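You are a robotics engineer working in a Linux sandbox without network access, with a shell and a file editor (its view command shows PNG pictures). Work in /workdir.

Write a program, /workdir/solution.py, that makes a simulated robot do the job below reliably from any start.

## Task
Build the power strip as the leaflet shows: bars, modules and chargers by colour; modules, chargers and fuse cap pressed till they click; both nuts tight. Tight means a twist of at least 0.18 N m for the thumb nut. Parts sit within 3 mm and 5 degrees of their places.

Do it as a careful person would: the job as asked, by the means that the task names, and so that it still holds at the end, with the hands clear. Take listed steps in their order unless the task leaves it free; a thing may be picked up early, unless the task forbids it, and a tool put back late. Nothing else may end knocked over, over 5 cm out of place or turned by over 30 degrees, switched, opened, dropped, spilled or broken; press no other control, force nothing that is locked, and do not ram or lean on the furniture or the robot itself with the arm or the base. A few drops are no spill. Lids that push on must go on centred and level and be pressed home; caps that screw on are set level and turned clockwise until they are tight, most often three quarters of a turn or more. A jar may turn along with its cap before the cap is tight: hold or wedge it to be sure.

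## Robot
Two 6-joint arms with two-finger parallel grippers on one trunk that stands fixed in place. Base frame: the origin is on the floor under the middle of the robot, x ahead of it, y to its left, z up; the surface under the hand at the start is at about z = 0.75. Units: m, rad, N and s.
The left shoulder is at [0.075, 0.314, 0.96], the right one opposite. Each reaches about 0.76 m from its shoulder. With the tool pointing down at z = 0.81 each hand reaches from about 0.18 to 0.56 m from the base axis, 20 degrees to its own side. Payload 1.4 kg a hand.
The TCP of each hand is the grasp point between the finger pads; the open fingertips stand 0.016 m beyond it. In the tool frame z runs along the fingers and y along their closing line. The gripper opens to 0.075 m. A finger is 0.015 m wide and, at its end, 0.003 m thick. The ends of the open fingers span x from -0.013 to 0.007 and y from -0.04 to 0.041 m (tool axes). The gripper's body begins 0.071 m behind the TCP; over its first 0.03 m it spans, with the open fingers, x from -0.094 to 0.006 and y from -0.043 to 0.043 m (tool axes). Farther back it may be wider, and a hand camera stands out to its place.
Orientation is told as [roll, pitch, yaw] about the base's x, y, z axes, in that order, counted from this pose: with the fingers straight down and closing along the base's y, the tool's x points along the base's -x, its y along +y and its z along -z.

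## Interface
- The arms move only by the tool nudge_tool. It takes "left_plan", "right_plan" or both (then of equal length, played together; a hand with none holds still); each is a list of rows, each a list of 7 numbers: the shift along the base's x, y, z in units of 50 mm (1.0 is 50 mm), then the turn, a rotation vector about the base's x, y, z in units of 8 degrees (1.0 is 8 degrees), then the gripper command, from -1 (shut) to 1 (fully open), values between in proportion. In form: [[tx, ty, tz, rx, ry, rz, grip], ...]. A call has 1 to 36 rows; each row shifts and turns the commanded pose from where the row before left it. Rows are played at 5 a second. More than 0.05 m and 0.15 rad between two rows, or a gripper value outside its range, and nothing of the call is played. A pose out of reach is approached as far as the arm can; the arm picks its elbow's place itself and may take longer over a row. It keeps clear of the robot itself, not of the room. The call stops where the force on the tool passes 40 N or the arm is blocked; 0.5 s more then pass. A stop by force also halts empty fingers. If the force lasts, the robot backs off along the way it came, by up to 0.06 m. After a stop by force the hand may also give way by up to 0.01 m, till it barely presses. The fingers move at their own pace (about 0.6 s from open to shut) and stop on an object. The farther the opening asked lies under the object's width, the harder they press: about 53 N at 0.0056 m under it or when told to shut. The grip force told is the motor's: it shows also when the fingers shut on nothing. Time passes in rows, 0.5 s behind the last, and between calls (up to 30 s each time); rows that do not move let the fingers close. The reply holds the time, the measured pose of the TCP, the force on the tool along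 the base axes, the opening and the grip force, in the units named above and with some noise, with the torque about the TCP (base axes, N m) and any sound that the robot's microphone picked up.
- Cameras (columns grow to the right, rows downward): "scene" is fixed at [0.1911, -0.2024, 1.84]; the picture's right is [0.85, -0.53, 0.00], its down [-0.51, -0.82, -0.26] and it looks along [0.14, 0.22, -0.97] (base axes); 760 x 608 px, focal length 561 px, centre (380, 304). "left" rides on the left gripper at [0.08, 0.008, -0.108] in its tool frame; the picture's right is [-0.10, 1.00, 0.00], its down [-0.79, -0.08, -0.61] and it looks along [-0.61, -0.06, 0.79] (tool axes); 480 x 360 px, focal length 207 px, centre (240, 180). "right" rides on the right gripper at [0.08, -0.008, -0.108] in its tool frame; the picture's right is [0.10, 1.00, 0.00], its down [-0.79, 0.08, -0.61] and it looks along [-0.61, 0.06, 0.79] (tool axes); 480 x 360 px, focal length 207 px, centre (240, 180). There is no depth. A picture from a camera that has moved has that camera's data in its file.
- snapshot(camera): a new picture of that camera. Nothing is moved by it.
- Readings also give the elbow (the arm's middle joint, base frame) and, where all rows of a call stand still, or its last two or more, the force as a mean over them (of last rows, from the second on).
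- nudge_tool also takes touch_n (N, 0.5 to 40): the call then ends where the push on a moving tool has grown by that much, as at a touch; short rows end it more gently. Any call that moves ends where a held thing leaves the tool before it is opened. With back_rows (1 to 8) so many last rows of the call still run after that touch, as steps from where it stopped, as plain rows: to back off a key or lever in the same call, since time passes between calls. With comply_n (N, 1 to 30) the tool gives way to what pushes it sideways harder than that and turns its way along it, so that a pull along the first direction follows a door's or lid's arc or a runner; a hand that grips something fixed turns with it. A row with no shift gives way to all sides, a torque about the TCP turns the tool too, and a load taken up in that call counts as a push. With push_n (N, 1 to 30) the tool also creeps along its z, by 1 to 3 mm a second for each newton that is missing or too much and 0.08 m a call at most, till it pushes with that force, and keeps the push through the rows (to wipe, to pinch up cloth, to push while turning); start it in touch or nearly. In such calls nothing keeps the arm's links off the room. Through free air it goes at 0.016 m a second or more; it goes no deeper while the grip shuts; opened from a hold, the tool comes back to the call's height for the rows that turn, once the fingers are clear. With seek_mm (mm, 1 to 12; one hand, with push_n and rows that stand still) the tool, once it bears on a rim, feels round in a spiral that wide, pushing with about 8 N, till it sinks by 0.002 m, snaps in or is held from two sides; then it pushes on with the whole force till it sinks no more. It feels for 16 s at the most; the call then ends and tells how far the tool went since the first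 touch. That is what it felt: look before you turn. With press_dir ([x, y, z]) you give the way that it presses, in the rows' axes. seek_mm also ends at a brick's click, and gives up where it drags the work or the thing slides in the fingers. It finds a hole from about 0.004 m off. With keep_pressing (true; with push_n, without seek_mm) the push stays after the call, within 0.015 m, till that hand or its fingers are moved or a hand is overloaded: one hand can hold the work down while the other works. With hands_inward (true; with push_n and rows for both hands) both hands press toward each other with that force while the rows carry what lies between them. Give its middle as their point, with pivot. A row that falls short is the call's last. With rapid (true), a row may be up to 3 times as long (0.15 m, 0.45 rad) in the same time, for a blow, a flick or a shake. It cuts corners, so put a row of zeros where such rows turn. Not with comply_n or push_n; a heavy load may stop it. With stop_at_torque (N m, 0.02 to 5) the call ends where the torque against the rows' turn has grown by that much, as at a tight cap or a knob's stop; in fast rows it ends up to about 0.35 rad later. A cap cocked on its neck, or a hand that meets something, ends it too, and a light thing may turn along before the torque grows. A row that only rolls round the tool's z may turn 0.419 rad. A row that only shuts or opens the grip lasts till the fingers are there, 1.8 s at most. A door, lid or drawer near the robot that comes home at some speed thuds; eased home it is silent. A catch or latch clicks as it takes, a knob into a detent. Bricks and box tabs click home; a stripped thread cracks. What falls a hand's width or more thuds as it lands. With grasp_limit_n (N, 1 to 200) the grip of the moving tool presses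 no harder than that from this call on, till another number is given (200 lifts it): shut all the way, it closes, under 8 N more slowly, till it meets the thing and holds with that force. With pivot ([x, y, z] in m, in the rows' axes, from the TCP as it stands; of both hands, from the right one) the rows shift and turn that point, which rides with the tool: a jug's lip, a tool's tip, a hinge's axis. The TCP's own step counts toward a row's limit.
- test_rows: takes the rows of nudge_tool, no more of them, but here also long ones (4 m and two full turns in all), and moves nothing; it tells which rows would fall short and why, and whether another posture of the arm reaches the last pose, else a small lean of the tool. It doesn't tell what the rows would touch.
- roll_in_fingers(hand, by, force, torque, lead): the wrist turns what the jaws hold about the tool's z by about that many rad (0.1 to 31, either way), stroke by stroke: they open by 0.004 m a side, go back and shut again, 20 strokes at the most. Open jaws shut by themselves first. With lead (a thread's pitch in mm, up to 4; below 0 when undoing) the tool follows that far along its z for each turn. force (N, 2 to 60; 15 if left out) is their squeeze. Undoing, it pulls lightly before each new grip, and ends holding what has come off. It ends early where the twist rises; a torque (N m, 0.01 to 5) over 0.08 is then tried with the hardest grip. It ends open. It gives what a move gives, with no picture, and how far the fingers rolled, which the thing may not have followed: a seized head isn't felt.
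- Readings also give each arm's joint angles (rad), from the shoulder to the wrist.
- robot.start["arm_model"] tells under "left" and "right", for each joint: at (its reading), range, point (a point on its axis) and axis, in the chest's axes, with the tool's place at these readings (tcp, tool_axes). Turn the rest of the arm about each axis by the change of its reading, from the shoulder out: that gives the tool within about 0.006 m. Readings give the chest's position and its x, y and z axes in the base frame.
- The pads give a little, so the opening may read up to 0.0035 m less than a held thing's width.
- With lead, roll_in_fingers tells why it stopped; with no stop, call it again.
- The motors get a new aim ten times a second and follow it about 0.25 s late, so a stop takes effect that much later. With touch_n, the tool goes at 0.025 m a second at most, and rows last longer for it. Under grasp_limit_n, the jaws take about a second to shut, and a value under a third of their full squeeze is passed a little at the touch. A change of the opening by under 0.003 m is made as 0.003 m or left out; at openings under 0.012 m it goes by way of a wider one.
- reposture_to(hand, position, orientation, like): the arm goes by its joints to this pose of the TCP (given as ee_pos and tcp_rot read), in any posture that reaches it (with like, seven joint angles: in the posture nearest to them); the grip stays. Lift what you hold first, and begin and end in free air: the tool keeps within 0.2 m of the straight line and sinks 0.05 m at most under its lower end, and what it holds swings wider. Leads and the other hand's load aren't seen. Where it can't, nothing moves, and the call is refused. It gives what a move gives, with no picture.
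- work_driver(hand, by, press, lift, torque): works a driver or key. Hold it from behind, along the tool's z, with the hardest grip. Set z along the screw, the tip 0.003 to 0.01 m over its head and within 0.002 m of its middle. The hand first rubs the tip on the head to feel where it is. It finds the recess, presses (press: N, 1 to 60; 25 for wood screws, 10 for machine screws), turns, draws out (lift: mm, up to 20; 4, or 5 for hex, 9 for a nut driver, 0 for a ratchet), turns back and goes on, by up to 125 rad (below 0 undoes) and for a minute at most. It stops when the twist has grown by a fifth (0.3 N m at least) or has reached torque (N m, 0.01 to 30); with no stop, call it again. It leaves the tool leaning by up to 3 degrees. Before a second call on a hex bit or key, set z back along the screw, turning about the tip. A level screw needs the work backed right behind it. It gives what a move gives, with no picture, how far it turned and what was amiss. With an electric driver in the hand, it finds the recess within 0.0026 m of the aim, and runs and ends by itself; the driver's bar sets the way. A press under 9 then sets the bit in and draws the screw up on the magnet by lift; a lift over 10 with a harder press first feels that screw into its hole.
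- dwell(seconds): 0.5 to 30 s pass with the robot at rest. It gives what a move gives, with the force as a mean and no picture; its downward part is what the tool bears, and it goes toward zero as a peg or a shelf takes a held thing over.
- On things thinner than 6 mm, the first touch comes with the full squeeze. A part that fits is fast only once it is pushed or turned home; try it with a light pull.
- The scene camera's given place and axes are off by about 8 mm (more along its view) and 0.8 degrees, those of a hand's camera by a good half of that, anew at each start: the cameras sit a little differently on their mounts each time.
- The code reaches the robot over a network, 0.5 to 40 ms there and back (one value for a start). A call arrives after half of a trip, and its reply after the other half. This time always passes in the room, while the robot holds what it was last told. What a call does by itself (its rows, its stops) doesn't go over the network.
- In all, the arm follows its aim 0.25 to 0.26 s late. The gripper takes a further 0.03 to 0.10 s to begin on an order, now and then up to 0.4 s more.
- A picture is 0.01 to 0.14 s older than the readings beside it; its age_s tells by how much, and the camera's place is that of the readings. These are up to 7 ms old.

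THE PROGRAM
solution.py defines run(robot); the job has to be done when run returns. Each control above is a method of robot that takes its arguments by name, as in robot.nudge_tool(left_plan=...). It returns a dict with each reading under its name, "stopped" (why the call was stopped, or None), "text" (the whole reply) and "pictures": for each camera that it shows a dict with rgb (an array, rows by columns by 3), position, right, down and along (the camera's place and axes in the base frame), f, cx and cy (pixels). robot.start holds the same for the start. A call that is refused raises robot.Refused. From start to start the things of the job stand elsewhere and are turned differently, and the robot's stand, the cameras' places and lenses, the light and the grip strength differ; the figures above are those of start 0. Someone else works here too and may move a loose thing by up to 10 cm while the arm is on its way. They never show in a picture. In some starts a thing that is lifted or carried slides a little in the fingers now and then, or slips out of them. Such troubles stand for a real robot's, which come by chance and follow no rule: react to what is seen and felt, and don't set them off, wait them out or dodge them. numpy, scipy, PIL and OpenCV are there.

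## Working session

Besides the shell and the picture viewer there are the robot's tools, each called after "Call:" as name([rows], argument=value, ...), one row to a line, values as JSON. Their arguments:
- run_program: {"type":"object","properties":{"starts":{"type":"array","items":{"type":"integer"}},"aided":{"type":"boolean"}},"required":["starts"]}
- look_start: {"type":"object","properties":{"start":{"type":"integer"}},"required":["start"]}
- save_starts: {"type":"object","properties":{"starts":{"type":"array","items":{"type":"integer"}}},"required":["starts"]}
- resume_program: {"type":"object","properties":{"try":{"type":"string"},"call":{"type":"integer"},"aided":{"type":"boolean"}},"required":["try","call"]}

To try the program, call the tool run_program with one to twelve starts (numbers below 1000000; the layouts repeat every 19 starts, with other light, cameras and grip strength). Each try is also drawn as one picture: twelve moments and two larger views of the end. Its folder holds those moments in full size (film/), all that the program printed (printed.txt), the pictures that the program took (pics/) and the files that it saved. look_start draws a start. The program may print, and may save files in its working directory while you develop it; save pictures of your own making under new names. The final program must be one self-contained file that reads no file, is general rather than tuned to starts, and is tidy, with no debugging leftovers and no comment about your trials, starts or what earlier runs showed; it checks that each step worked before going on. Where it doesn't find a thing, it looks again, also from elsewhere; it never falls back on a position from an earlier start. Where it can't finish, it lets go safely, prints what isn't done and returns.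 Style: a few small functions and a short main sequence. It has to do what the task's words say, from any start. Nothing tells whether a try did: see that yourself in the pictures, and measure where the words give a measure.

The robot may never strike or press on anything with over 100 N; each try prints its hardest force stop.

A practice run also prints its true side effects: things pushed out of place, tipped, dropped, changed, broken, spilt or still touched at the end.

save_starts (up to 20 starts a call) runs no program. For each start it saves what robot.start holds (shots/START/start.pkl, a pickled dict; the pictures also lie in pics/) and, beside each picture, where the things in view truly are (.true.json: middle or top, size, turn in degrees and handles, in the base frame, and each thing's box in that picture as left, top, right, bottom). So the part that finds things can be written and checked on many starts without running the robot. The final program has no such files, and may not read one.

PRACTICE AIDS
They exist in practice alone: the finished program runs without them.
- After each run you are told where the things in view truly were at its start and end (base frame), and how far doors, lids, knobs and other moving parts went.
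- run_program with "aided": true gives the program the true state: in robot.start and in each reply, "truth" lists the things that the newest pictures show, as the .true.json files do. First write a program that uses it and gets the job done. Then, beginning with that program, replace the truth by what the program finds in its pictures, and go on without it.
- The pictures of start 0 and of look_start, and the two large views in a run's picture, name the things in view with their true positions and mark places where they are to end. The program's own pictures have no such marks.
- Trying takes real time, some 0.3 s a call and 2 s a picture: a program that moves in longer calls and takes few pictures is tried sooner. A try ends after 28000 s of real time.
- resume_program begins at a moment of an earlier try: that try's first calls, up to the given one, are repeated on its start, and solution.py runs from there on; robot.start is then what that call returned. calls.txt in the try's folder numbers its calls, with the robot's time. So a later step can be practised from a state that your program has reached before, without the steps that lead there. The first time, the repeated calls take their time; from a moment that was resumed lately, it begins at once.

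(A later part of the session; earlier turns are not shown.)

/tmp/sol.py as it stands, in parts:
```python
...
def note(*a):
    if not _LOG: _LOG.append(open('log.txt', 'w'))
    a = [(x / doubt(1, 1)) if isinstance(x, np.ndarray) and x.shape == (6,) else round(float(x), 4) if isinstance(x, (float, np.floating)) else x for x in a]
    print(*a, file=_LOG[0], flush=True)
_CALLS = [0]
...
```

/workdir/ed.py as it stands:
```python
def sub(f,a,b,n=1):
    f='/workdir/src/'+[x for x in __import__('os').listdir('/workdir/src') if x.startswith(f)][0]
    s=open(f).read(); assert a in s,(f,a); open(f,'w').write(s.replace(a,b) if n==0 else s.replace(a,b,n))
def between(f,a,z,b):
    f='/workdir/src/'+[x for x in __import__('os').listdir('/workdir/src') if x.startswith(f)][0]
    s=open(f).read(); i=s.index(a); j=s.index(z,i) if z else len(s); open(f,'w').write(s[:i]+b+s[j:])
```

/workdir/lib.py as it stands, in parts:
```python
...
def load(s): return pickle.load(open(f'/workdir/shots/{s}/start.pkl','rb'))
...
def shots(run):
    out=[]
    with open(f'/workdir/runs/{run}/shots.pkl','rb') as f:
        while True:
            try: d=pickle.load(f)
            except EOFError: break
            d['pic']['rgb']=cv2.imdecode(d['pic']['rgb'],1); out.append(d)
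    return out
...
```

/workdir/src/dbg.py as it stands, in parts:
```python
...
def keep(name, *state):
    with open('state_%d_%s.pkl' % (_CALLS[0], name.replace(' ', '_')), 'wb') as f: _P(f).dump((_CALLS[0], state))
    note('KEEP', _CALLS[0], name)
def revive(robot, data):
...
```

```bash
cd /workdir && cat src/h_find.py src/i_plan.py src/j_survey.py
```

```text
# ---------------------------------------------------------------- finding things

CELL, BLANK = 2.5 * MM, 0.9
GRID = np.stack(np.meshgrid(0.08 + np.arange(360) * CELL, np.arange(600) * CELL - 0.73, indexing="ij"), -1)


def camera_of(world, view):
    world.recall(view.postures)
    return view.arm.where() @ view.arm.mount


def uncovered(view, scene, margin):
    """A mask of the pixels that lie clear of the scene's shapes."""
    mask = np.ones(view.extent[::-1], np.uint8)
    for shape, T in scene:
        points = apply(T, shape.points)
        pixels = np.int32(view.pixels(points).round())
        for index in np.unique(shape.owner[points[:, 2] > 0.02]):
            cv2.fillConvexPoly(mask, cv2.convexHull(pixels[(shape.owner == index) & (points[:, 2] > 0.02)]), 0)
    return cv2.erode(mask, np.ones((2 * margin + 1,) * 2))


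def clarity(world, view, points):
    """Pixels of a grid of points in a view, and how well it shows them."""
    camera = camera_of(world, view)
    if view.free is None:
        free = uncovered(view, [(shape, inv(view.arm.mount) @ T) for shape, T in view.arm.hand()], 8)
        free[int(0.8 * len(free)):] = 0
        view.free = np.minimum(cv2.distanceTransform(np.pad(free, 1), cv2.DIST_L2, 3)[1:-1, 1:-1] / 20, 1) ** 2
    local = apply(np.float32(inv(camera)), np.float32(points))
    pixels = np.float32(view.pixels(local))
    shown = cv2.remap(view.free, pixels, None, cv2.INTER_LINEAR) * (local[..., 2] > 0.03)
    return pixels, np.float32(shown * np.maximum((camera[2, 3] - points[..., 2]) * 0.25 / (local ** 2).sum(-1), 0) ** 3)


def features(image):
    """Brightness, tint and the strength of sharp edges."""
    slope = np.hypot(*[cv2.Sobel(image[..., 0], -1, k, 1 - k) for k in (0, 1)]) / 4
    return np.dstack([0.6 * (image[..., 0] - BLANK), image[..., 1:] / (image[..., :1] + 0.15), 0.25 * np.tanh(np.maximum(slope - 0.015, 0) * 14)])


def overview(world, views, height, masks=None):
    """The views' features laid onto a level plane; nil where none shows it, and where the masks cover it."""
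    points = np.dstack([GRID, np.full(GRID.shape[:2], height)])
    total, weights = 0, 1e-3
    for view in views:
        pixels, weight = clarity(world, view, points)
        open_weight = weight * (cv2.remap(masks[view], pixels, None, cv2.INTER_NEAREST) if masks else 1)
        total = total + features(cv2.remap(view.image, pixels, None, cv2.INTER_LINEAR)) * open_weight[..., None]
        weights = weights + (0.9 * open_weight + 0.1 * weight)[..., None]
    return total / weights


def stamp(shape, rest, height):
    """How a resting shape shows in an overview, with a rim of table, and a weight for each cell as last channel."""
    reach = int(size(apply(rest, shape.corners)[:, :2]).max() / CELL) + 8
    cells = np.stack(np.meshgrid(*[np.arange(-reach, reach + 0.1, 0.5) * CELL] * 2, indexing="ij"), -1)
    layers = []
    for slope in disc(0.9, 6):
        eye = pose([*slope, height + 1]) @ DOWN
        rays = apply(inv(eye), np.c_[cells.reshape(-1, 2), np.full(cells[..., 0].size, height)])
        depth, solid = [a.reshape(cells.shape[:2]) for a in shape.cast(inv(eye) @ rest, rays)]
        level = np.minimum(*[np.abs(depth - np.roll(depth, step, (0, 1))) for step in ENDS]) < 0.1 * MM
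        colours = np.where(depth[..., None] < 9, shape.colours[solid] * (0.65 + 0.35 * level[..., None]), BLANK)
        layer = cv2.GaussianBlur(np.float32(np.dstack([colours @ OPPONENT.T, depth < 9])), (0, 0), 0.8)[::2, ::2]
        layers.append(np.dstack([features(layer[..., :3]), layer[..., 3]]))
    image = np.mean(layers, 0)
    image[..., -1] += cv2.dilate(np.float32(image[..., -1] > 0.4), np.ones((9, 9))) * 0.4
    return image


def likely_poses(world, views, shape, rest, region=True, masks=None):
    """The poses at which the views look most like the resting shape, each after its score."""
    levels = apply(rest, shape.body)[:, 2]
    height = levels.max() - (0.5 if np.ptp(shape.body, axis=0)[1] < 5 * MM else 0.1) * np.ptp(levels)
    image, pattern = overview(world, views, height, masks), stamp(shape, rest, height)
    if np.ptp(shape.colours[0]) > 0.2:
        image[..., ::3] *= 0.25
        pattern[..., ::3] *= 0.25
    middle = len(pattern) // 2
    symmetric = (np.abs(pattern - pattern[::-1, ::-1]).sum((0, 1)) < 0.2 * np.abs(pattern).sum((0, 1)) + 1).all()
    best, best_yaw = np.zeros((2, *image.shape[:2]), np.float32)
    spectra = fft.rfft2(np.roll([*cv2.split(image), (image ** 2).sum(2)], middle, (1, 2)))
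    for yaw in np.arange(0, 180 if symmetric else 360, np.clip(300 / middle - 2.5, 2, 15)):
        spin = cv2.getRotationMatrix2D((middle, middle), yaw, 1)
        *wanted, weight = [cv2.warpAffine(channel, spin, channel.shape) for channel in cv2.split(pattern)]
        weight /= weight.sum()
        tint = (wanted * weight).sum((1, 2), keepdims=True)
        means = fft.irfft2(spectra * fft.rfft2(weight, best.shape).conj())
        match = fft.irfft2((spectra[:-1] * fft.rfft2((wanted - tint) * weight, best.shape).conj()).sum(0))
        scatter = means[-1] - (means[:-1] ** 2).sum(0) + (weight * (wanted - tint) ** 2).sum()
        score = 2 * match / (scatter + ((means[:-1] - tint) ** 2).sum(0)) * region
        best_yaw[score > best], best = yaw, np.maximum(best, score)
    peaks = np.argwhere((best > 0) & (best == cv2.dilate(best, np.ones((9, 9)))))
    peaks = peaks[np.argsort(-best[tuple(peaks.T)])[:20]]
    return [(best[i, j], pose([*GRID[i, j], 0]) @ turned(Z, best_yaw[i, j]) @ rest) for i, j in peaks]


def lying(shape, axes=np.eye(4), height=0.0):
    """The pose of a shape so turned that rests this many millimetres over the table."""
    return pose(Z * (TABLE + height * MM - apply(axes, shape.corners)[:, 2].min())) @ axes


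def lying_doubt(part, mm, degrees):
    return doubt((mm, mm, 0.8), (1.5, 0.4, degrees / 4) if part.long else (0.6, 0.6, degrees))


def usual_rests(part):
    upright = np.eye(4)
    ways = {"chassis": [(upright, 2)], "deck": [(upright, 12)], "plate": [(upright, 12)], "fuse": [(upright, 3)],
            "bar": [(upright, 1.5), (turned(X, 90), 0)], "charger": [(upright, 4), (turned(Y, 90), 0)]}
    return [lying(part.shape, *way) for way in ways.get(part.kind, [(upright, 0)])]


def best_views(world, views, part):
    corners = apply(part.where(), part.shape.corners)
    return sorted(views, key=lambda view: -(clarity(world, view, corners[None])[1] ** 0.2).mean())


def agreement(world, views, part, count):
    """Fits a part to the views that show it best, and tells how well its edges and colours are borne out."""
    views, shares, votes = best_views(world, views, part)[:count + 2], [], [np.zeros((0, 2))]
    for view in views:
        world.recall(view.postures)
        share = world.see(view.arm, view, part)
        shares += [] if share is None else [share]
        if len(shares) == count or (len(shares) >= 2 and max(shares) < 0.35):
            break
    for view in views if sum(shares) > 0.5 else []:
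        camera = camera_of(world, view)
        votes.append(colour_votes(view, part.shape, inv(camera) @ part.where(), world.scene(camera, part)))
    return sum(shares) / max(len(shares), min(2, len(views))) * colour_fit(np.vstack(votes))


def overlaps(world, part, T):
    middle, margin = apply(T, part.shape.body.mean(0)), np.ptp(part.shape.body, axis=0).min() / 3
    inner = [(apply(inv(other.where()), middle), other.shape.body) for other in world.parts if other is not part]
    return any(((point > body.min(0) - margin) & (point < body.max(0) + margin)).all() for point, body in inner)


def settle_on(world, views, part, guesses, spread):
    """Puts a part where the best of the guesses leads; it counts as not found if none fits the views."""
    world.forget(part)
    before = best = world.saved()
    record = 0.5
    for T in guesses:
        world.restore(before)
        world.put(part, None, T, spread)
        share = agreement(world, views, part, 4)
        note("guess", part.name, T[:3, 3] * 1e3, share)  #D
        if share > record:
            record, best = share, world.saved()
    world.restore(best)
    return part in world.parts


def unknown(world, views, margin=1):
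    return {view: uncovered(view, world.scene(camera_of(world, view)), margin) for view in views}


def discover(world, views, part, rests, region):
    world.forget(part)
    masks = unknown(world, views)
    guesses = []
    for rest in rests:
        found = [guess for guess in likely_poses(world, views, part.shape, rest, region, masks) if not overlaps(world, part, guess[1])]
        guesses += [T for score, T in found[:5] if score > found[0][0] - 0.15]
        note("discover", part.name, [round(float(g[0]), 2) for g in found[:5]])  #D
    return settle_on(world, views, part, [other for T in guesses for other in lookalikes(part, T)], lying_doubt(part, 6, 10))


def lookalikes(part, T):
    """A pose, and those that are easily mistaken for it."""
    if part.kind == "bar":
        return [pose([*T[:2, 3], 0]) @ turned(Z, heading(T[:3, 0])) @ rest for rest in usual_rests(part)]
    yaws = (0, 90) if part.kind == "module" else (0, 180) if part.kind == "charger" and T[2, 2] < 0.5 else (0,)
    middle = pose(apply(T, part.shape.body.mean(0)))
    return [middle @ turned(Z, yaw) @ inv(middle) @ T for yaw in yaws]


def find_leaflet(world, views, leaflet):
    """Adds the leaflet, which stands behind the work, as an obstacle."""
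    foot, behind = SHAPES["leaflet foot"], GRID[..., 0] - max(part.where()[0, 3] for part in world.parts if part.long)
    for score, T in likely_poses(world, views, foot, lying(foot), (behind > 0.03) & (behind < 0.22), unknown(world, views, 4))[:1]:
        note("discover", "leaflet", [round(float(score), 2)])  #D
        world.put(leaflet, None, T @ turned(Z, 0 if T[0, 0] > 0 else 180) @ shifted(-4), doubt(1, 1))


def beside(chassis):
    """The cells where parts may lie: not far in front of the chassis, where the table ends."""
    return GRID[..., 0] > chassis.where()[0, 3] - 0.21


# ---------------------------------------------------------------- planning

def box_points(low, high, spacing):
    points = np.stack(np.meshgrid(*[np.linspace(a, b, int((b - a) / spacing) + 2) for a, b in zip(low, high)]), -1)
    return points[((points == low) | (points == high)).any(-1)] * MM


def finger_points():
    rows = [[z] + [np.interp(z, FINGER_LEVELS[:, 0], column) for column in FINGER_LEVELS.T[1:]] for z in np.arange(16, -66, -4.5)]
    return np.array([(x, side * y, z) for z, far, close, *faces in rows for y in faces for side in ENDS
                     for x in np.linspace(far, close, int((close - far) / 6) + 2)]) * MM


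CHEST = prism(oblong(330, 930), 820, 885, "black")[0] * MM
FINGER_POINTS = finger_points()
BULK_POINTS = np.vstack([box_points((-94, -52, -101), (6, 52, -69), 13), box_points((-80, -36, -210), (-8, 36, -101), 25),
                         apply(shifted(80, 0, -108) @ turned(Y, -37.6), box_points((-22, -31, -30), (7, 31, 2), 13))])


def fingers_at(opening):
    return FINGER_POINTS + np.sign(FINGER_POINTS) * Y * opening / 2


class Relief:
    """The heights of all known things over the table, in cells of a millimetre."""

    def __init__(self, world, without=()):
        heights = np.full((900, 1500), TABLE, np.float32)
        solids = [CHEST] + [apply(part.where(), solid) for part in world.parts if part not in without for solid in part.shape.solids]
        for solid in sorted(solids, key=lambda solid: solid[:, 2].max()):
            cv2.fillConvexPoly(heights, cv2.convexHull(self.cells(solid)[:, ::-1].copy()), solid[:, 2].max())
        self.heights = {0: heights}

    def cells(self, points):
        return np.clip((points[..., :2] - GRID[0, 0]) / MM + 0.5, 0, [899, 1499]).astype(np.int32)

    def room(self, poses, points, margin):
        """How high the points stay, at each pose, over whatever lies within the margin (mm) of them."""
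        if margin not in self.heights:
            self.heights[margin] = cv2.dilate(self.heights[0], cv2.getStructuringElement(cv2.MORPH_ELLIPSE, (2 * margin + 1,) * 2))
        places = points @ poses[:, :3, :3].transpose(0, 2, 1) + poses[:, None, :3, 3]
        cells = self.cells(places)
        return (places[..., 2] - self.heights[margin][cells[..., 0], cells[..., 1]]).min(1)


# How each kind is gripped: the closing line as a turn of the part's y, the width, the middle of the pads and a cost.
HOLDS = {
    "bar": [(np.eye(4), 3, (0, 0, z), cost) for z, cost in ((3, 0), (7, 1.5), (10, 4))]
    + [(turned(X, -90), 18, (0, y, 0), y - 7) for y in (7.5, 8.5, 9.5)],
    "deck": [(np.eye(4), 56, (0, 0, z), cost) for z, cost in ((2, 0), (5, 1))] + [(turned(Z, 90), 5, (0, 0, z), z - 8) for z in (14, 15, 16, 17)],
    "plate": [(np.eye(4), 58, (0, 0, z), cost) for z, cost in ((2, 0), (5, 1))] + [(turned(Z, 90), 8.7, (0, 0, 4), 3)],
    "module": [(turned(Z, yaw), 40, (0, 0, z), cost) for yaw in (0, 90) for z, cost in ((22, 0), (25, 1))],
    "block": [(turned(Z, yaw), width, (0, 0, z), cost) for yaw, width in ((0, 56), (90, 34)) for z, cost in ((13, 0), (16, 0.5))],
    "nut": [(turned(Z, 22.5 * k), (28.6, 26.4)[k % 2], (0, 0, z), cost + (3, 0)[k % 2]) for k in range(8) for z, cost in ((12, 0), (15, 0.5))],
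    "fuse": [(turned(Z, yaw), 6.3, (0, 0, 29), 0) for yaw in range(0, 180, 20)],
    "cap": [(turned(Z, yaw), 20.3, (0, 0, z), cost) for yaw in range(0, 180, 15) for z, cost in ((16, 0), (21, 1))],
    "charger": [(turned(Z, yaw), width, (x, 0, z), abs(z - 28) / 8 + abs(x) / 4) for yaw, width in ((0, 33), (90, 22))
                for z in (10, 19, 28, 37) for x in ((0,) if yaw else (-8, -4, 0, 4, 8))]
    + [(turned(X, 90), 44, (x, 0, 22), 4) for x in (-13, 13)]}
PAD = shifted(0, 0, 8)
# How much wider than a part the fingers may open, each with the room (mm) that they then need.
GAPES = ((14 * MM, 4), (9 * MM, 2), (5 * MM, 1))


class Grasps:
    """All ways to hold a part: the tool's pose in its frame, the width between the fingers, and a cost.

    A bar taken with the hand leaning sideways tips to lie flat between the pads, so it is then held otherwise than taken."""

    def __init__(self, part, alongs=None):
        alongs = alongs or {"bar": range(-80, 81, 40), "plate": (-50, 0, 50)}.get(part.kind, (0,))
        rolls = {"bar": range(-39, 40, 3), "deck": range(-9, 10, 3)}.get(part.kind, (0,))
        pitches = range(-42, 43, 7) if part.long else range(-175, 181, 5) if part.kind == "charger" else range(-42, 61, 3)
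        shorts = (0, 5) if part.kind in ("nut", "cap") else (0,)
        hands, rows = np.array([turned(Y, -pitch) @ DOWN @ inv(PAD) for pitch in pitches]), []
        for (line, width, middle, cost), along, flip, roll, short in product(HOLDS[part.kind], alongs, (0, 180), rolls, shorts):
            pads = shifted(along) @ shifted(*middle) @ line @ turned(Z, flip) @ shifted(-short)
            cost += abs(along) * (1 + cost) / 25 + 1.5 * short + abs(roll) * (2 if width == 18 else 0.9 - 0.06 * middle[2] if width == 3 else 0.5)
            rows += zip(pads @ turned(X, roll) @ hands, pads @ turned(X, roll * (width != 3)) @ hands, repeat(width * MM), repeat(cost))
        self.taken, self.held, self.widths, self.costs = map(np.array, zip(*rows))


def raised(poses, height):
    poses = np.array(poses)
    poses[..., 2, 3] += height
    return poses


def reach_costs(arm, hands, lift=0.045):
    """The cost of working at each of these tool poses; infinite beyond the arm's reach."""
    q, above = arm.joints_for(hands), arm.joints_for(raised(hands, lift))
    room = np.minimum(joint_room(q), joint_room(above))
    lean = np.arccos(np.clip(-hands[..., 2, 2], -1, 1))
    cost = (lean / (30 * DEG)) ** 2 + 2 * np.maximum(1 - room / (20 * DEG), 0) ** 2 + 0.1 * q[..., 5] ** 2
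    return np.where((room > 2 * DEG) & (lean < 62 * DEG) & (q[..., 0] * arm.side > -1.15) & (q[..., 1] > 0), cost, np.inf)


def crowd_costs(relief, hands, widths):
    """The cost of the open hand's nearness to other things; infinite where it would touch them."""
    costs = np.where(relief.room(hands, BULK_POINTS, 7) > 4 * MM, 0, np.inf)
    for width in np.unique(widths):
        chosen = np.flatnonzero((widths == width) & (costs == 0))
        costs[chosen] = np.select([relief.room(hands[chosen], fingers_at(width + gape), margin) > 0.7 * MM for gape, margin in GAPES],
                                  [0, 0.5, 2], np.inf)
    return costs


def cheapest_way(world, part, grasps, goals, stops):
    """The cheapest chain of carries from where a part lies to a goal, by way of the stops.

    Gives its first carry: the arm, the grasp, and the number of the goal or stop at which it ends."""
    places, relief = np.array([part.where(), *goals, *stops]), Relief(world, [part])
    hands = places[:, None] @ grasps.held
    hands[0] = places[0] @ grasps.taken
    lifts = np.array([0.015] + [0.045] * len(goals) + [0.03] * len(stops))[:, None]
    costs = np.stack([reach_costs(arm, hands, lifts) + (np.inf if arm.held else 0) for arm in world.arms], 1) + grasps.costs / 2
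    costs[0] += 5 * sum(size(hands[0, :, :3, :3] - failed[:3, :3]).max(1) < 0.25 for failed in part.failed)
    checked = set()
    while True:
        reached, carries = np.r_[0, np.full(len(places) - 1, np.inf)], {0: []}
        for _ in range(3):
            taken = reached[:, None, None] + costs
            total = (taken.min(0) + costs).reshape(len(places), -1) + 3
            for end in np.flatnonzero(total.min(1) < reached):
                arm, grasp = divmod(total[end].argmin(), len(grasps.held))
                start = taken[:, arm, grasp].argmin()
                reached[end], carries[end] = total[end].min(), carries[start] + [(arm, grasp, end)]
        goal = 1 + reached[1:1 + len(goals)].argmin()
        if goal not in carries:
            raise Trouble("no hand can bring it to its place")
        fresh = {0, *[end for _, _, end in carries[goal]]} - checked
        if not fresh:
            arm, grasp, end = carries[goal][0]
            note("way", part.name, reached[goal], [(int(a), int(g), int(e)) for a, g, e in carries[goal]], len(goals), len(checked))  #D
            return world.arms[arm], (grasps.taken[grasp], grasps.held[grasp], grasps.widths[grasp]), end - 1
        for index in fresh:
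            open_ = np.flatnonzero(np.isfinite(costs[index]).any(0))
            costs[index][:, open_] += crowd_costs(relief, hands[index, open_], grasps.widths[open_])
        checked |= fresh


def route(world, arm, T):
    """Readings along the lowest way to a tool pose that passes clear over everything."""
    relief, goal = Relief(world, [arm.held]), arm.joints_for(T)
    load = [apply(arm.held.local, arm.held.shape.points[::5])] if arm.held else []
    points = np.vstack([fingers_at(max(arm.width, arm.opening))[::3], BULK_POINTS, *load])
    count = int(np.abs((goal - arm.q) * [2, 2, 2, 1.3, 1.3, 1]).max() / (0.08 if arm.held else 0.12)) + 1
    level = np.array([arm.where(q) for q in np.linspace(arm.q, goal, count + 1)])
    needed = np.maximum(0.018 - relief.room(level, points, 18), 0)
    lifts = np.minimum(np.maximum.accumulate(needed), np.maximum.accumulate(needed[::-1])[::-1])
    joints = arm.joints_for(raised(level, lifts))
    joints[:, 3:] = np.clip(joints, JOINT_LOW + 0.02, JOINT_HIGH - 0.02)[:, 3:]
    note("route", arm.name, count, lifts.max(), relief.room(np.array([arm.where(q) for q in joints]), points, 4).min())  #D
    return [*joints[int(lifts[0] < MM):count + int(lifts[-1] > MM)], goal]


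# ---------------------------------------------------------------- looking around

# Where the left hand looks from (x, y, z, yaw, pitch); the right hand mirrors it.
LOOKOUTS = [(0.29, 0.46, 0.93, 0, -6), (0.43, 0.46, 0.93, 10, 6), (0.55, 0.42, 0.93, 10, 20), (0.53, 0.22, 0.93, 0, 14),
            (0.41, 0.29, 0.93, 0, 0), (0.29, 0.26, 0.93, 0, -6), (0.32, 0.08, 0.94, 0, -4), (0.46, 0.08, 0.94, -10, 10)]
PARKED = (0.26, 0.48, 0.95, 20, 0)
KIT = ["deck", "face plate", "red module", "blue module", "green module", "black module", "grey module",
       "end block", "end block", "brown bar", "green bar", "blue bar", "fuse cap", "leaflet", "thumb nut", "thumb nut",
       "white module", "red charger", "blue charger", "charger holder", "fuse holder", "fuse", "white charger"]


def lookout(arm, x, y, z, yaw, pitch):
    return hand_pose([x, arm.side * y, z], arm.side * yaw, pitch)


def find_chassis(rig, arm, views):
    """Finds the chassis in one arm's views, which also measures that arm's errors."""
    world, chassis = rig.world, rig.chassis
    for view in views[::-1]:
        before = world.saved()
        for _, T in likely_poses(world, [view], chassis.shape, *usual_rests(chassis))[:1]:
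            if chassis not in world.parts:
                world.put(chassis, None, T, doubt((50, 50, 0.1), (0.02, 0.02, 20)))
            world.hint(arm, chassis, T, doubt(7, 4))
            if (world.see(arm, view, chassis) or 0) > 0.55 and agreement(world, [v for v in views if v is not view], chassis, 9) > 0.6:
                return True
        world.restore(before)
    return False


def survey(rig, arm):
    """Looks over one half of the table, and measures the hand camera's place and the arm's errors on the way."""
    views = []
    for place, opening in zip(LOOKOUTS, [OPEN, 0.055, 0.035, 0.015] * 2):
        arm.opening = opening
        rig.swing(arm, lookout(arm, *place), rest=2)
        views.append((rig.view(arm), arm.width))
    arm.mount, views = fit_mount(views, arm.mount)[0], [view for view, _ in views]
    with rig.world.looking_back():
        if not find_chassis(rig, arm, views):
            raise Trouble("the chassis was not found")
    x, y = rig.chassis.where()[:2, 3]
    for ahead, aside, *rest in ((-0.03, 0.10, 0.88, -80, 10), (-0.05, 0.02, 0.90, -130, 5), (-0.03, 0.12, 0.88, 45, 5)):
        T = lookout(arm, min(x + ahead, 0.47), max(y * arm.side + aside, 0.06), *rest)
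        if joint_room(arm.joints_for(T)) > 0:
            rig.swing(arm, T, rest=2)
            views.append(rig.view(arm))
            rig.world.see(arm, views[-1], rig.chassis)
    rig.swing(arm, lookout(arm, *PARKED))
    return views


def holder_guesses(world):
    """Where the chargers' holder may be, to judge by those that stand in it."""
    standing = [part.where() for part in world.parts if part.kind == "charger" and part.where()[2, 2] > 0.9]
    return [pose([*T[:2, 3], TABLE]) @ turned(Z, heading(T[:3, 0])) @ shifted(x) for T in standing for x in (-58, 0, 58)]


def identify(rig, views, part, region=True):
    """Finds a part of the kit, resting in one of its usual ways, in the views."""
    world = rig.world
    with world.looking_back():
        if part.name == "leaflet":
            return find_leaflet(world, views, part)
        if part.name == "fuse" and part.home is None:
            for holder in [other for other in world.parts if other.name == "fuse holder"]:
                world.put(part, holder, shifted(z=3), doubt(0.3, 1))
            return part in world.parts
        if part.name == "charger holder" and settle_on(world, views, part, holder_guesses(world), lying_doubt(part, 4, 15)):
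            return True
        return discover(world, views, part, usual_rests(part), beside(rig.chassis) & region)


def take_stock(rig):
    for arm in rig.arms:
        rig.swing(arm, lookout(arm, *PARKED))
    views = [view for arm in rig.arms for view in survey(rig, arm)]
    kit = [rig.world.add(name) for name in KIT]
    for part in kit * 2:
        if part not in rig.world.parts:
            identify(rig, views, part)
    rig.spots = [part.where()[:2, 3] for part in rig.world.parts if part.kind in ("module", "block")]
    return kit
```

```bash
cd /workdir && export OMP_NUM_THREADS=1 && python3 - <<'E'
from ed import *
sub('dbg', "    note('KEEP', _CALLS[0], name)", "    import resource; note('KEEP', _CALLS[0], name, 'RSS', resource.getrusage(resource.RUSAGE_SELF).ru_maxrss // 1024, 'cpu', round(time.process_time()))")
E
cat st sm; ./st 032_start64 '===== carry green bar' 70 'see |miss|shot' 210
```

```text
#!/bin/bash
# st RUN 'start regex' nlines [exclude] [width]
sed -n "/$2/,\$p" /workdir/runs/$1*/log.txt | grep -v -E "${4:-^see|shot|miss|route|KEEP}" | head -${3:-40} | sed -E "s/'size': \[[^]]*\], //; s/, 'foot_top_z': \[[^]]*\]//; s/'centre': //; s/ +/ /g; s/\[ /[/g; s/'grasp_limit_n'/G/; s/; the commanded pose is now the measured one//" | cut -c1-${5:-200}
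#!/usr/bin/env python3
# summary of runs: sm RUN
import sys,glob,re
for d in sorted(glob.glob('/workdir/runs/%s*'%sys.argv[1]),key=lambda d:int(d.split('start')[1])):
    s=int(d.split('start')[1]); out=''; n=0; b=0
    try: L=open(d+'/log.txt').read().split('\n')
    except: print(d,'no log'); continue
    for l in L:
        if l.startswith('====='): w=l.split(); out+=' '+('T' if w[1]=='tighten' else (w[2][:3] if len(w)>3 else '')+w[-1][:2].upper()); b=0
        elif l.startswith('  off') and 'True' in l: b+=1
        elif l.startswith('PRESSED'): w=l.split(); out+=(':h%d'%b if b else '')+(':s'+w[2] if w[1]=='True' else ':NOSNAP' if int(w[2])>33 else ''); b=0
        elif l.startswith('PLACED'):
            v=[float(x) for x in l[l.index('[')+1:l.index(']')].split()]
            if 'False' in l: out+=':unseen'
            elif max(map(abs,v[:3]))>2.5 or max(map(abs,v[3:]))>4: out+=':'+re.sub(' +',' ',l[l.index('['):])
        elif l.startswith('TIGHT'): out+=':'+'/'.join(l.split()[1:])
        elif l.startswith('TROUBLE'): out+=' <<'+l[8:]+'>>'; b=0
        elif l.startswith('MISSING') and '[]' not in l: out+=l
        elif l.startswith('#'):
            n=l.split()[0]
            if 'heard' in l and 'snap' not in l: out+=' {%s %s}'%(n,l[l.index('heard'):][:40])
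            if 'stopped' in l and 'torque grew' not in l: out+=' {%s %s}'%(n,l[l.index('stopped'):][15:90])
        elif 'Error' in l: out+=' '+l
    print('== %d L%d %s:'%(s,s%19,n)+out)
===== carry green bar
way green bar 11.6741 [(0, 3334, 1)] 1 2
route right 18 0.0 0.1155
#93 183.4 r 19 at [259.3 -478.7 950. ] lag [-1.5 0.4 0.3] F [1.4 0. -0.2] w 14.7
route left 12 0.0 0.0252
#94 186.8 l 14 at [504.4 316.9 796.9] lag [0.3 0.6 -1. ] F [-2.5 0.1 0. ] w 42.6
#96 188.1 l 3 at [503.8 318.2 775.7] lag [-0.4 1.5 -2.6] F [-0.6 -0.6 -0.7] w 31.6
#97 189.0 l 2 at [506.1 318.4 776.6] lag [1. 1.7 -1.2] F [0.9 -0.3 -0.1] w 31.6
#99 190.1 l 2 at [505.8 318.4 768.6] lag [-1.6 1. -4. ] F [1.4 -0.3 0. ] w 31.6
#100 191.2 l 3 at [504.5 318.2 766.2] lag [-7.4 -0.7 -13.9] F [-2.2 -0.6 3. ] w 31.6
 TRUE green bar est [510.4 274.1 751.5] 96.2 true {[0.508, 0.271, 0.751], 'yaw': -84.0, 'tilt': 90}
#102 193.3 l 2 {G: 15} at [502.4 318.5 765.9] lag [-4.7 -0.5 -13.9] F [-0.6 -0.3 5.1] w 17.5
#103 194.2 l 2 {G: 200} at [502.5 318.6 765.9] lag [-4.8 -0.7 -13.8] F [-1.7 -0.5 4.8] w 16.9
#104 195.0 l 7 at [502.5 319.6 776.7] lag [0. 0. 0.] F [-2.5 0. 0. ] w 0.0 stopped in row 3 (left hand): the held thing left the tool
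TROUBLE green bar the arm was stopped
KEEP 104 trouble
#105 196.2 l 2 {G: 200} at [502.6 319.9 776.8] lag [-0.1 0.3 -0.1] F [-0.3 -0.1 0.3] w 15.0
#106 197.7 l 5 at [502.8 319.8 820.6] lag [1.4 0.3 5.2] F [-0.2 1.2 -0.8] w 15.0
route left 14 0.0 0.0546
#107 201.6 l 16 at [530.2 221.5 930.3] lag [-0.5 -0.8 0.5] F [-0.4 0. 0. ] w 15.0
route left 10 0.0 0.1435
#109 204.6 l 12 at [409. 287.8 930. ] lag [-1.5 0.8 1.9] F [1.9 -0.3 0.7] w 15.0
route left 10 0.0 0.1434
#111 207.7 l 12 at [550.2 420.1 930.2] lag [1.8 1.3 -0.8] F [-2.9 -0.8 -1.1] w 15.0
route left 7 0.0 0.1369
#113 210.2 l 9 at [430. 460.1 929.8] lag [-2.5 0.9 2.1] F [1.8 0.8 0.3] w 15.0
discover green bar [0.32, 0.18, 0.18, 0.17, 0.17]
discover green bar [0.93, 0.5, 0.47, 0.42, 0.13]
guess green bar [497.5 275. 760.5] 0.357
guess green bar [497.5 275. 751.6] 0.8297
guess green bar [502.5 225. 760.5] 0.3401
guess green bar [502.5 225. 751.6] 0.7171
guess green bar [505. 200. 760.5] 0.2762
guess green bar [505. 200. 751.6] 0.6137
guess green bar [507.5 180. 760.5] 0.1753
guess green bar [507.5 180. 751.6] 0.5815
guess green bar [492.5 337.5 760.5] 0.2038
guess green bar [492.5 337.5 751.6] 0.6591
guess green bar [505. 272.5 760.5] 0.3933
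guess green bar [505. 272.5 751.6] 0.8282
way green bar 8.9493 [(0, 2281, 1)] 1 2
route left 15 0.0 0.0294
#115 219.9 l 17 at [499.7 321. 796.2] lag [-0.9 -1.1 -3.9] F [-0.6 0.3 0.6] w 43.0
#117 221.2 l 3 at [500.3 318.4 775.5] lag [-1.1 -1.8 -3.2] F [2.4 0.5 -0.2] w 31.9
#119 222.2 l 2 at [498.3 317.7 766.8] lag [0.5 -1. -2.8] F [-0.8 0.7 1.2] w 31.9
#120 223.2 l 2 at [498.8 317.7 766.9] lag [3.6 -0.4 2.5] F [0. -0.8 0.5] w 31.9
#121 224.1 l 2 at [499.3 317.7 767.2] lag [3.8 -0.1 2.2] F [1.6 1.3 0.1] w 31.9
#122 225.2 l 3 at [498.8 318.3 766.4] lag [-3.6 1.7 -12.6] F [-1. -1.1 4.4] w 31.9
 TRUE green bar est [504.3 273. 751.8] 94.9 true {[0.503, 0.27, 0.751], 'yaw': -85.0, 'tilt': 90}
#124 227.8 l 2 {G: 15} at [499.7 319.1 766.2] lag [-4.5 1.1 -12.4] F [-1.4 0.1 4.5] w 17.5
#125 228.7 l 2 {G: 200} at [500.7 318.4 768.9] lag [0. 0. 0.] F [-0.7 0.4 5.5] w 0.0 stops so far: 1, the hardest at 40 N stopped in row 2 (left hand): the force on the tool passed its limit at 40 N (the readin
TROUBLE green bar the fingers did not close on it
KEEP 125 trouble
#126 229.8 l 2 {G: 200} at [500.8 318.3 768.2] lag [0. -0.3 0.7] F [0.7 0.1 -0.1] w 6.0 stops so far: 1, the hardest at 40 N
#127 231.4 l 5 at [500.1 318. 811.7] lag [2. 0.1 5.5] F [0.4 0.6 -0.8] w 6.0 stops so far: 1, the hardest at 40 N
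way green bar 12.4694 [(0, 3331, 1)] 1 2
route left 24 0.0 0.0241
#128 237.6 l 26 at [499.8 314.9 795.8] lag [1.1 -0.1 0.5] F [-1.9 0.5 0.3] w 43.0 stops so far: 1, the hardest at 40 N
#130 238.8 l 3 at [498.7 315.2 774.6] lag [-0.1 -2. -1.2] F [1.3 -0.7 -0.3] w 31.9 stops so far: 1, the hardest at 40 N
#131 239.8 l 2 at [500.2 314.9 776.6] lag [0.6 -0.3 0. ] F [-1.7 -0.6 0.1] w 31.9 stops so far: 1, the hardest at 40 N
#133 240.8 l 2 at [500. 314.2 768. ] lag [-0.8 -0. -2.3] F [0.2 -0.3 0.8] w 31.9 stops so far: 1, the hardest at 40 N
#134 241.9 l 3 at [499.9 313.6 766.2] lag [-5.5 -4.1 -14.8] F [0.1 -0.9 2.9] w 31.9 stops so far: 1, the hardest at 40 N
 TRUE green bar est [503.6 272.8 752.1] 94.6 true {[0.501, 0.269, 0.751], 'yaw': -86.0, 'tilt': 90}
#136 244.2 l 2 {G: 15} at [499.4 314.5 765.8] lag [-5.2 -3.6 -14.8] F [-0.3 -0.5 4.8] w 17.3 stops so far: 1, the hardest at 40 N
#137 245.6 l 2 {G: 200} at [499.1 315.7 768. ] lag [0. 0. 0.] F [-0.1 -0.5 4.8] w 0.0 stops so far: 1, the hardest at 40 N stopped in row 2 (left hand): the held thing left the tool
TROUBLE green bar the fingers did not close on it
KEEP 137 trouble
#138 246.7 l 2 {G: 200} at [499.6 315.7 767.9] lag [-0.6 0.2 0.3] F [1.1 -0.2 -0.3] w 6.0 stops so far: 1, the hardest at 40 N
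#139 248.3 l 5 at [499. 314.7 812. ] lag [1.5 0.7 5.2] F [-2.4 0.5 -1. ] w 6.0 stops so far: 1, the hardest at 40 N
way green bar 12.5586 [(0, 2980, 1)] 1 2
```

```bash
cd /workdir && export OMP_NUM_THREADS=1 && grep -l "left the tool" runs/*/log.txt | tr '\n' ' '; echo; grep -c "thud" runs/*/log.txt | grep -v ':0' | tr '\n' ' '; echo; cat > mv.py <<'E'
# when did things move (truth) without being held
import sys,pickle,glob,numpy as np
for d in sorted(glob.glob('runs/%s*'%sys.argv[1])):
    try: f=open(d+'/shots.pkl','rb')
    except: continue
    last={}; out=[]; heldn=set()
    while True:
        try: s=pickle.load(f)
        except Exception: break
        if not s.get('truth'): continue
        held=[s['parts'][a['held']]['name'] for a in s['arms'] if a['held'] is not None]
        names=[t['name'] for t in s['truth']]
        for t in s['truth']:
            n=t['name']; c=np.array(t['centre'])
            if n in ('end block','thumb nut'): continue
            if n in last and np.linalg.norm(c-last[n][0])>0.006 and abs(c[2]-last[n][0][2])<0.003 and not (held and held[0].split()[-1] in n) and not (last[n][2] and last[n][2][0].split()[-1] in n):
                out.append('%s #%d-%d %s yaw %s'%(n,last[n][1],s['call'],((c-last[n][0])*1e3).round()[:2],round(t.get('yaw',0)-last[n][3])))
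            last[n]=(c,s['call'],held,t.get('yaw',0))
    if out: print(d[5:],'; '.join(out))
E
python3 mv.py 0 2>&1 | cut -c1-400
```

```text
runs/018_start39/log.txt runs/018_start40/log.txt runs/018_start45/log.txt runs/020_start39/log.txt runs/032_start64/log.txt 

020_start41 fuse module #231-234 [65. 51.] yaw -1
032_start58 module deck #107-110 [ -1. -23.] yaw 2
```

```bash
cd /workdir && ./st 032_start58 '===== carry' 95 'see |miss|shot|KEEP' 190
```

```text
===== carry brown bar
way brown bar 14.8862 [(0, 9020, 3)] 4 2
route left 17 0.0 0.0319
#49 125.1 l 19 at [638.6 172.4 816.9] lag [-0. -1.6 -1.6] F [-5. 0.1 0.1] w 27.6
#51 126.7 l 3 at [643. 169.6 794.1] lag [-0.1 1.7 -0.3] F [4.3 -1.3 -0.2] w 16.6
#52 127.6 l 2 at [643.2 170.6 798.5] lag [1.4 1.9 4.1] F [2.7 -1.1 -0.4] w 16.6
#54 129.2 l 3 at [647.7 171. 778.9] lag [1.5 1.5 -2.7] F [-2.2 0. 0.6] w 16.6
 TRUE brown bar est [650.3 166.5 761.3] 93.1 true {[0.646, 0.162, 0.761], 'yaw': -87.0, 'tilt': 0}
#56 131.3 l 2 {G: 6} at [645.9 170.9 776. ] lag [3.5 1.3 0.2] F [0. -0.4 0.5] w 3.2
#57 133.8 l 7 at [643.9 171.9 801.8] lag [2.9 0. 8.8] F [2.2 -1.2 -0.7] w 2.6
#58 134.7 l 2 {G: 200} at [643.3 171.8 801.6] lag [3.6 0.3 9. ] F [0. -0. -0.8] w 2.0
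 TRUE brown bar est [647.3 167.9 785.9] 92.6 true {[0.643, 0.163, 0.786], 'yaw': -88.0, 'tilt': 14}
in hand [-0.5 -0.1 -0.4 0.2 -1.4 0.4] 0.002
route left 10 0.0408 0.0205
#60 138.2 l 12 at [520.2 -19.3 825.9] lag [1.3 -2.1 3.9] F [0.9 -0.2 -0.6] w 2.0
route right 14 0.0 0.0749
#61 142.3 r 16 at [545.2 -246.4 890.9] lag [-0.2 1.4 -1.7] F [-2.3 0. -0.5] w 15.0
#64 144.0 l 3 at [521. -21.9 810.4] lag [0.4 -1.6 -0.5] F [-0.5 -0.1 -0.3] w 2.0
 off 48.8 [-1.5 -0.7 28.1 -0.1 0.1 0.3] [0. 0.] False [-0.5 -0.1 -0.3]
#67 145.6 l 3 at [520.4 -21.6 803.3] lag [1.1 -2.3 0.2] F [-1. -0.2 -0.4] w 2.0
 off 28.4 [-1.6 -1.2 20.9 -0.5 0.5 0.1] [0. 0.] False [-1. -0.2 -0.4]
#70 147.3 l 3 at [520.9 -22. 797.4] lag [1.7 -3.5 6.6] F [0.4 -0.9 -0.9] w 2.0
 off 22.1 [-0.8 -0.7 15. -0.3 0.1 0.2] [0. 0.] False [0.4 -0.9 -0.9]
#73 149.0 l 3 at [522. -22.7 793.9] lag [1. -2.3 2.3] F [0.5 -0.2 -0.1] w 2.0
 off 15.1 [0.2 0.5 11.5 0.1 -0. -0.1] [0. 0.] False [0.5 -0.2 -0.1]
#76 150.7 l 3 at [522.4 -22.7 791.2] lag [-0.3 -1.4 -0.4] F [1.7 -0.8 -0.2] w 2.0
 off 12.1 [0.5 0.9 8.9 0.1 -0. -0. ] [0. 0.] False [1.7 -0.8 -0.2]
#79 152.4 l 3 at [522.5 -22.7 790.9] lag [-0.7 -1.1 -3. ] F [1.4 -1. 2.9] w 2.0
 off 8.9 [0.8 1.1 8.6 0.3 -0.1 -0. ] [0. 0.] False [1.4 -1. 2.9]
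#82 155.0 l 7 at [520.2 -21.8 787. ] lag [0.7 -1.5 -0.5] F [-0.8 0.7 -0.6] w 2.0
 off 9.0 [0. -1.2 4.8 -0. -0.1 0. ] [-0. 0.] True [-0.8 0.7 -0.6]
#85 156.7 l 3 at [521.4 -21.8 783.5] lag [1.8 -1.3 0.2] F [-0.2 0.1 0.3] w 2.0
 off 4.9 [0.2 -0. 1.3 -0. 0. 0.1] [-0. 0.] False [-0.2 0.1 0.3]
#88 158.2 l 2 at [521.2 -21.8 782.3] lag [-0.9 0.9 -3.8] F [-2. 1. 0.] w 2.0
 off [0.4 -0.3 0.1 -0.1 -0.1 -0.1]
#89 159.8 l 5 at [520.9 -21.5 781.5] lag [-12. 10. -20.9] F [0.1 0.1 3.4] w 2.0
#90 161.1 l 4 at [520.9 -22.2 782.6] lag [0.1 -0.2 0.1] F [-2.8 1.4 -0.1] w 2.0
PRESSED False 5 [0.8 -0.6 0.4 -0.2 -0.2 -0. ]
#91 162.2 l 2 {G: 200} at [520.9 -22. 782.8] lag [-0. -0.6 -0.1] F [-1.7 1. -0.1] w 16.9
#92 163.7 l 5 at [520.8 -23.4 829.2] lag [1.6 -2.1 7.2] F [-1.1 1.1 -0.9] w 16.9
PLACED brown bar True [-0.2 0.2 -2.1 0.4 -1.2 0.1]
 TRUE brown bar est [522. -26.5 764.8] 93.1 true {[0.519, -0.031, 0.767], 'yaw': -87.0, 'tilt': 0}
 TRUE chassis est [540.7 -25.7 785.5] -86.9 true {[0.538, -0.029, 0.784], 'yaw': -87.0, 'tilt': 0}
===== carry green bar
way green bar 18.273 [(0, 9059, 3)] 4 2
route right 14 0.0 0.076
#94 168.6 r 15 at [259.7 -480.3 949.7] lag [-3.4 0.4 0.7] F [1.1 -0.6 -0.9] w 15.0
route left 7 0.0 0.0305
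#95 171.1 l 9 at [664.6 172.2 817. ] lag [-0.9 -2.5 -2.1] F [1.2 0.3 0. ] w 27.9
#97 172.5 l 3 at [672. 171.4 801.1] lag [1.7 -1.1 -1.8] F [-2.2 0.4 0.4] w 16.9
#98 173.4 l 2 at [672.9 171.6 799.9] lag [-1.2 -0.1 -3.4] F [0.7 -0.2 0.1] w 16.9
#99 174.4 l 2 at [671.4 171.8 795.7] lag [-0.1 -0.4 2. ] F [-2.2 1.5 0. ] w 16.9
#101 175.8 l 3 at [680.2 171.7 779.3] lag [-0.8 0.4 -2.4] F [-1. -0.4 -0.4] w 16.9
#102 176.8 l 2 at [680.7 172.1 778. ] lag [-1.2 0.4 -1.8] F [-2.4 0.7 -0.7] w 16.9
 TRUE green bar est [683. 168.3 761.8] 93.1 true {[0.679, 0.164, 0.761], 'yaw': -87.0, 'tilt': 0}
#104 178.6 l 2 {G: 6} at [676.9 171.2 776.7] lag [2.7 0.9 -0.4] F [-2.1 0.6 0.8] w 4.6
#105 180.5 l 7 at [672.8 171.1 802.2] lag [4.7 0.4 9.9] F [2.7 -0.6 -1.7] w 2.9
#106 181.4 l 2 {G: 200} at [672.7 171.1 801.7] lag [4.8 0.4 10.4] F [-0.5 0.2 -0.9] w 2.0
 TRUE green bar est [678.9 168. 786.8] 94.6 true {[0.676, 0.163, 0.783], 'yaw': -85.0, 'tilt': 22}
in hand [0.6 0.7 -1.9 -0. 2.3 -1.2] 0.002
route left 10 0.0287 0.0212
#108 184.8 l 12 at [538. -21.1 826.2] lag [0.6 -2.1 4.3] F [2.5 -0.6 -0.6] w 2.0
route right 14 0.0 0.0751
#109 188.6 r 16 at [542.4 -246.6 890.1] lag [1.4 1. -1.4] F [-3.3 -0.2 -0.4] w 15.0
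#112 190.6 l 3 at [535.4 -22.2 812.5] lag [2.4 -0.5 3.4] F [-3. 2.8 -0.9] w 2.0
 off 53.0 [0.3 -4.5 26.4 -0.9 0.9 -0.1] [0. 0.] False [-3. 2.8 -0.9]
#115 192.6 l 3 at [539.7 -19.8 809.4] lag [2. -1.6 3.7] F [1.6 0.1 -0.9] w 2.0
 off 28.1 [-1.3 0.1 22.9 -0.2 0. 0.1] [0. 0.] False [1.6 0.1 -0.9]
#118 194.6 l 3 at [540.2 -18.9 801.9] lag [0.7 -2.3 2.9] F [1.7 -2.4 -1.3] w 2.0
 off 22.6 [-2.1 0.8 15.4 0.2 0.2 0.3] [0. 0.] False [1.7 -2.4 -1.3]
#121 196.6 l 3 at [541.4 -21.8 805.7] lag [0.4 -1.8 0.2] F [-1.7 0.7 -0.5] w 2.0
 off 25.2 [0.2 1.9 21.8 0.6 -0.1 -0.1] [0. 0.] False [-1.7 0.7 -0.5]
#124 198.6 l 3 at [539.7 -21.5 803.6] lag [0.3 -3.1 0.2] F [0.4 -0.8 -0.6] w 2.0
 off 22.5 [-0.1 0. 19.6 0.1 -0. -0.1] [0. 0.] False [0.4 -0.8 -0.6]
#127 200.6 l 3 at [539.9 -21.7 797. ] lag [-0.3 -1.7 2.3] F [-1.8 1.1 -0.4] w 2.0
 off 19.6 [0.1 0.4 13. 0.3 -0.1 0.1] [0. 0.] False [-1.8 1.1 -0.4]
#130 202.7 l 3 at [540.4 -21.4 795.7] lag [-0.3 -3.5 -0.9] F [-1.2 1.6 -0.5] w 2.0
 off 13.2 [-0.2 0.8 11.7 0.1 -0.1 -0.1] [0. 0.] False [-1.2 1.6 -0.5]
#133 204.7 l 3 at [540.5 -20.8 794.3] lag [-1.5 -3.2 -2.5] F [1.5 0.6 -0.3] w 2.0
 off 11.9 [-0.8 1. 10.3 0.1 0.1 0.2] [0. 0.] False [1.5 0.6 -0.3]
#136 206.7 l 3 at [540.6 -20.7 792.3] lag [-1.7 -4.7 -0.6] F [-0.2 1.5 -0.1] w 2.0
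 off 10.4 [-0.9 1.1 8.3 0.2 0.1 0. ] [0. 0.] False [-0.2 1.5 -0.1]
#139 208.7 l 3 at [540.6 -20.6 792. ] lag [-1.6 -5.4 -1.8] F [-1.2 2.7 0.8] w 2.0
 off 8.4 [-0.9 1.1 8. 0.3 0. 0.1] [0. 0.] False [-1.2 2.7 0.8]
#142 210.8 l 3 at [540.3 -20.6 790.7] lag [-2.6 -5.6 -4.6] F [0.7 0.6 2.9] w 2.0
 off 8.3 [-0.9 0.9 6.7 0.4 -0.1 0.1] [0. 0.] False [0.7 0.6 2.9]
#145 212.8 l 3 at [540.6 -20.4 790.6] lag [-1.9 -6.1 -2. ] F [-1.9 2.9 -0.3] w 2.0
 off 6.7 [-1.1 1.2 6.6 0.4 0.1 0.1] [0. 0.] False [-1.9 2.9 -0.3]
#148 214.8 l 3 at [540.6 -20.6 790.5] lag [-3.1 -6. -5.9] F [1. 1.4 1.8] w 2.0
 off 6.7 [-0.9 1.2 6.5 0.4 -0. 0.1] [0. 0.] False [1. 1.4 1.8]
#151 217.7 l 7 at [539.9 -20.5 790.1] lag [-2.8 -5.7 -3.4] F [-0.3 2.2 0.4] w 2.0
 off 6.6 [-1.1 0.4 6.2 0.2 0.1 0.2] [-0. 0.] True [-0.3 2.2 0.4]
#154 219.7 l 3 at [539.9 -20.4 790.1] lag [-2.3 -6.6 -5.9] F [-1.6 2.3 0.6] w 2.0
 off 6.3 [-1.2 0.4 6.1 0. 0.2 0.2] [-0. 0.] False [-1.6 2.3 0.6]
#157 222.4 l 7 at [540. -20.1 790.3] lag [-2.9 -6.4 -3.6] F [-0.3 1.4 1.8] w 2.0
```

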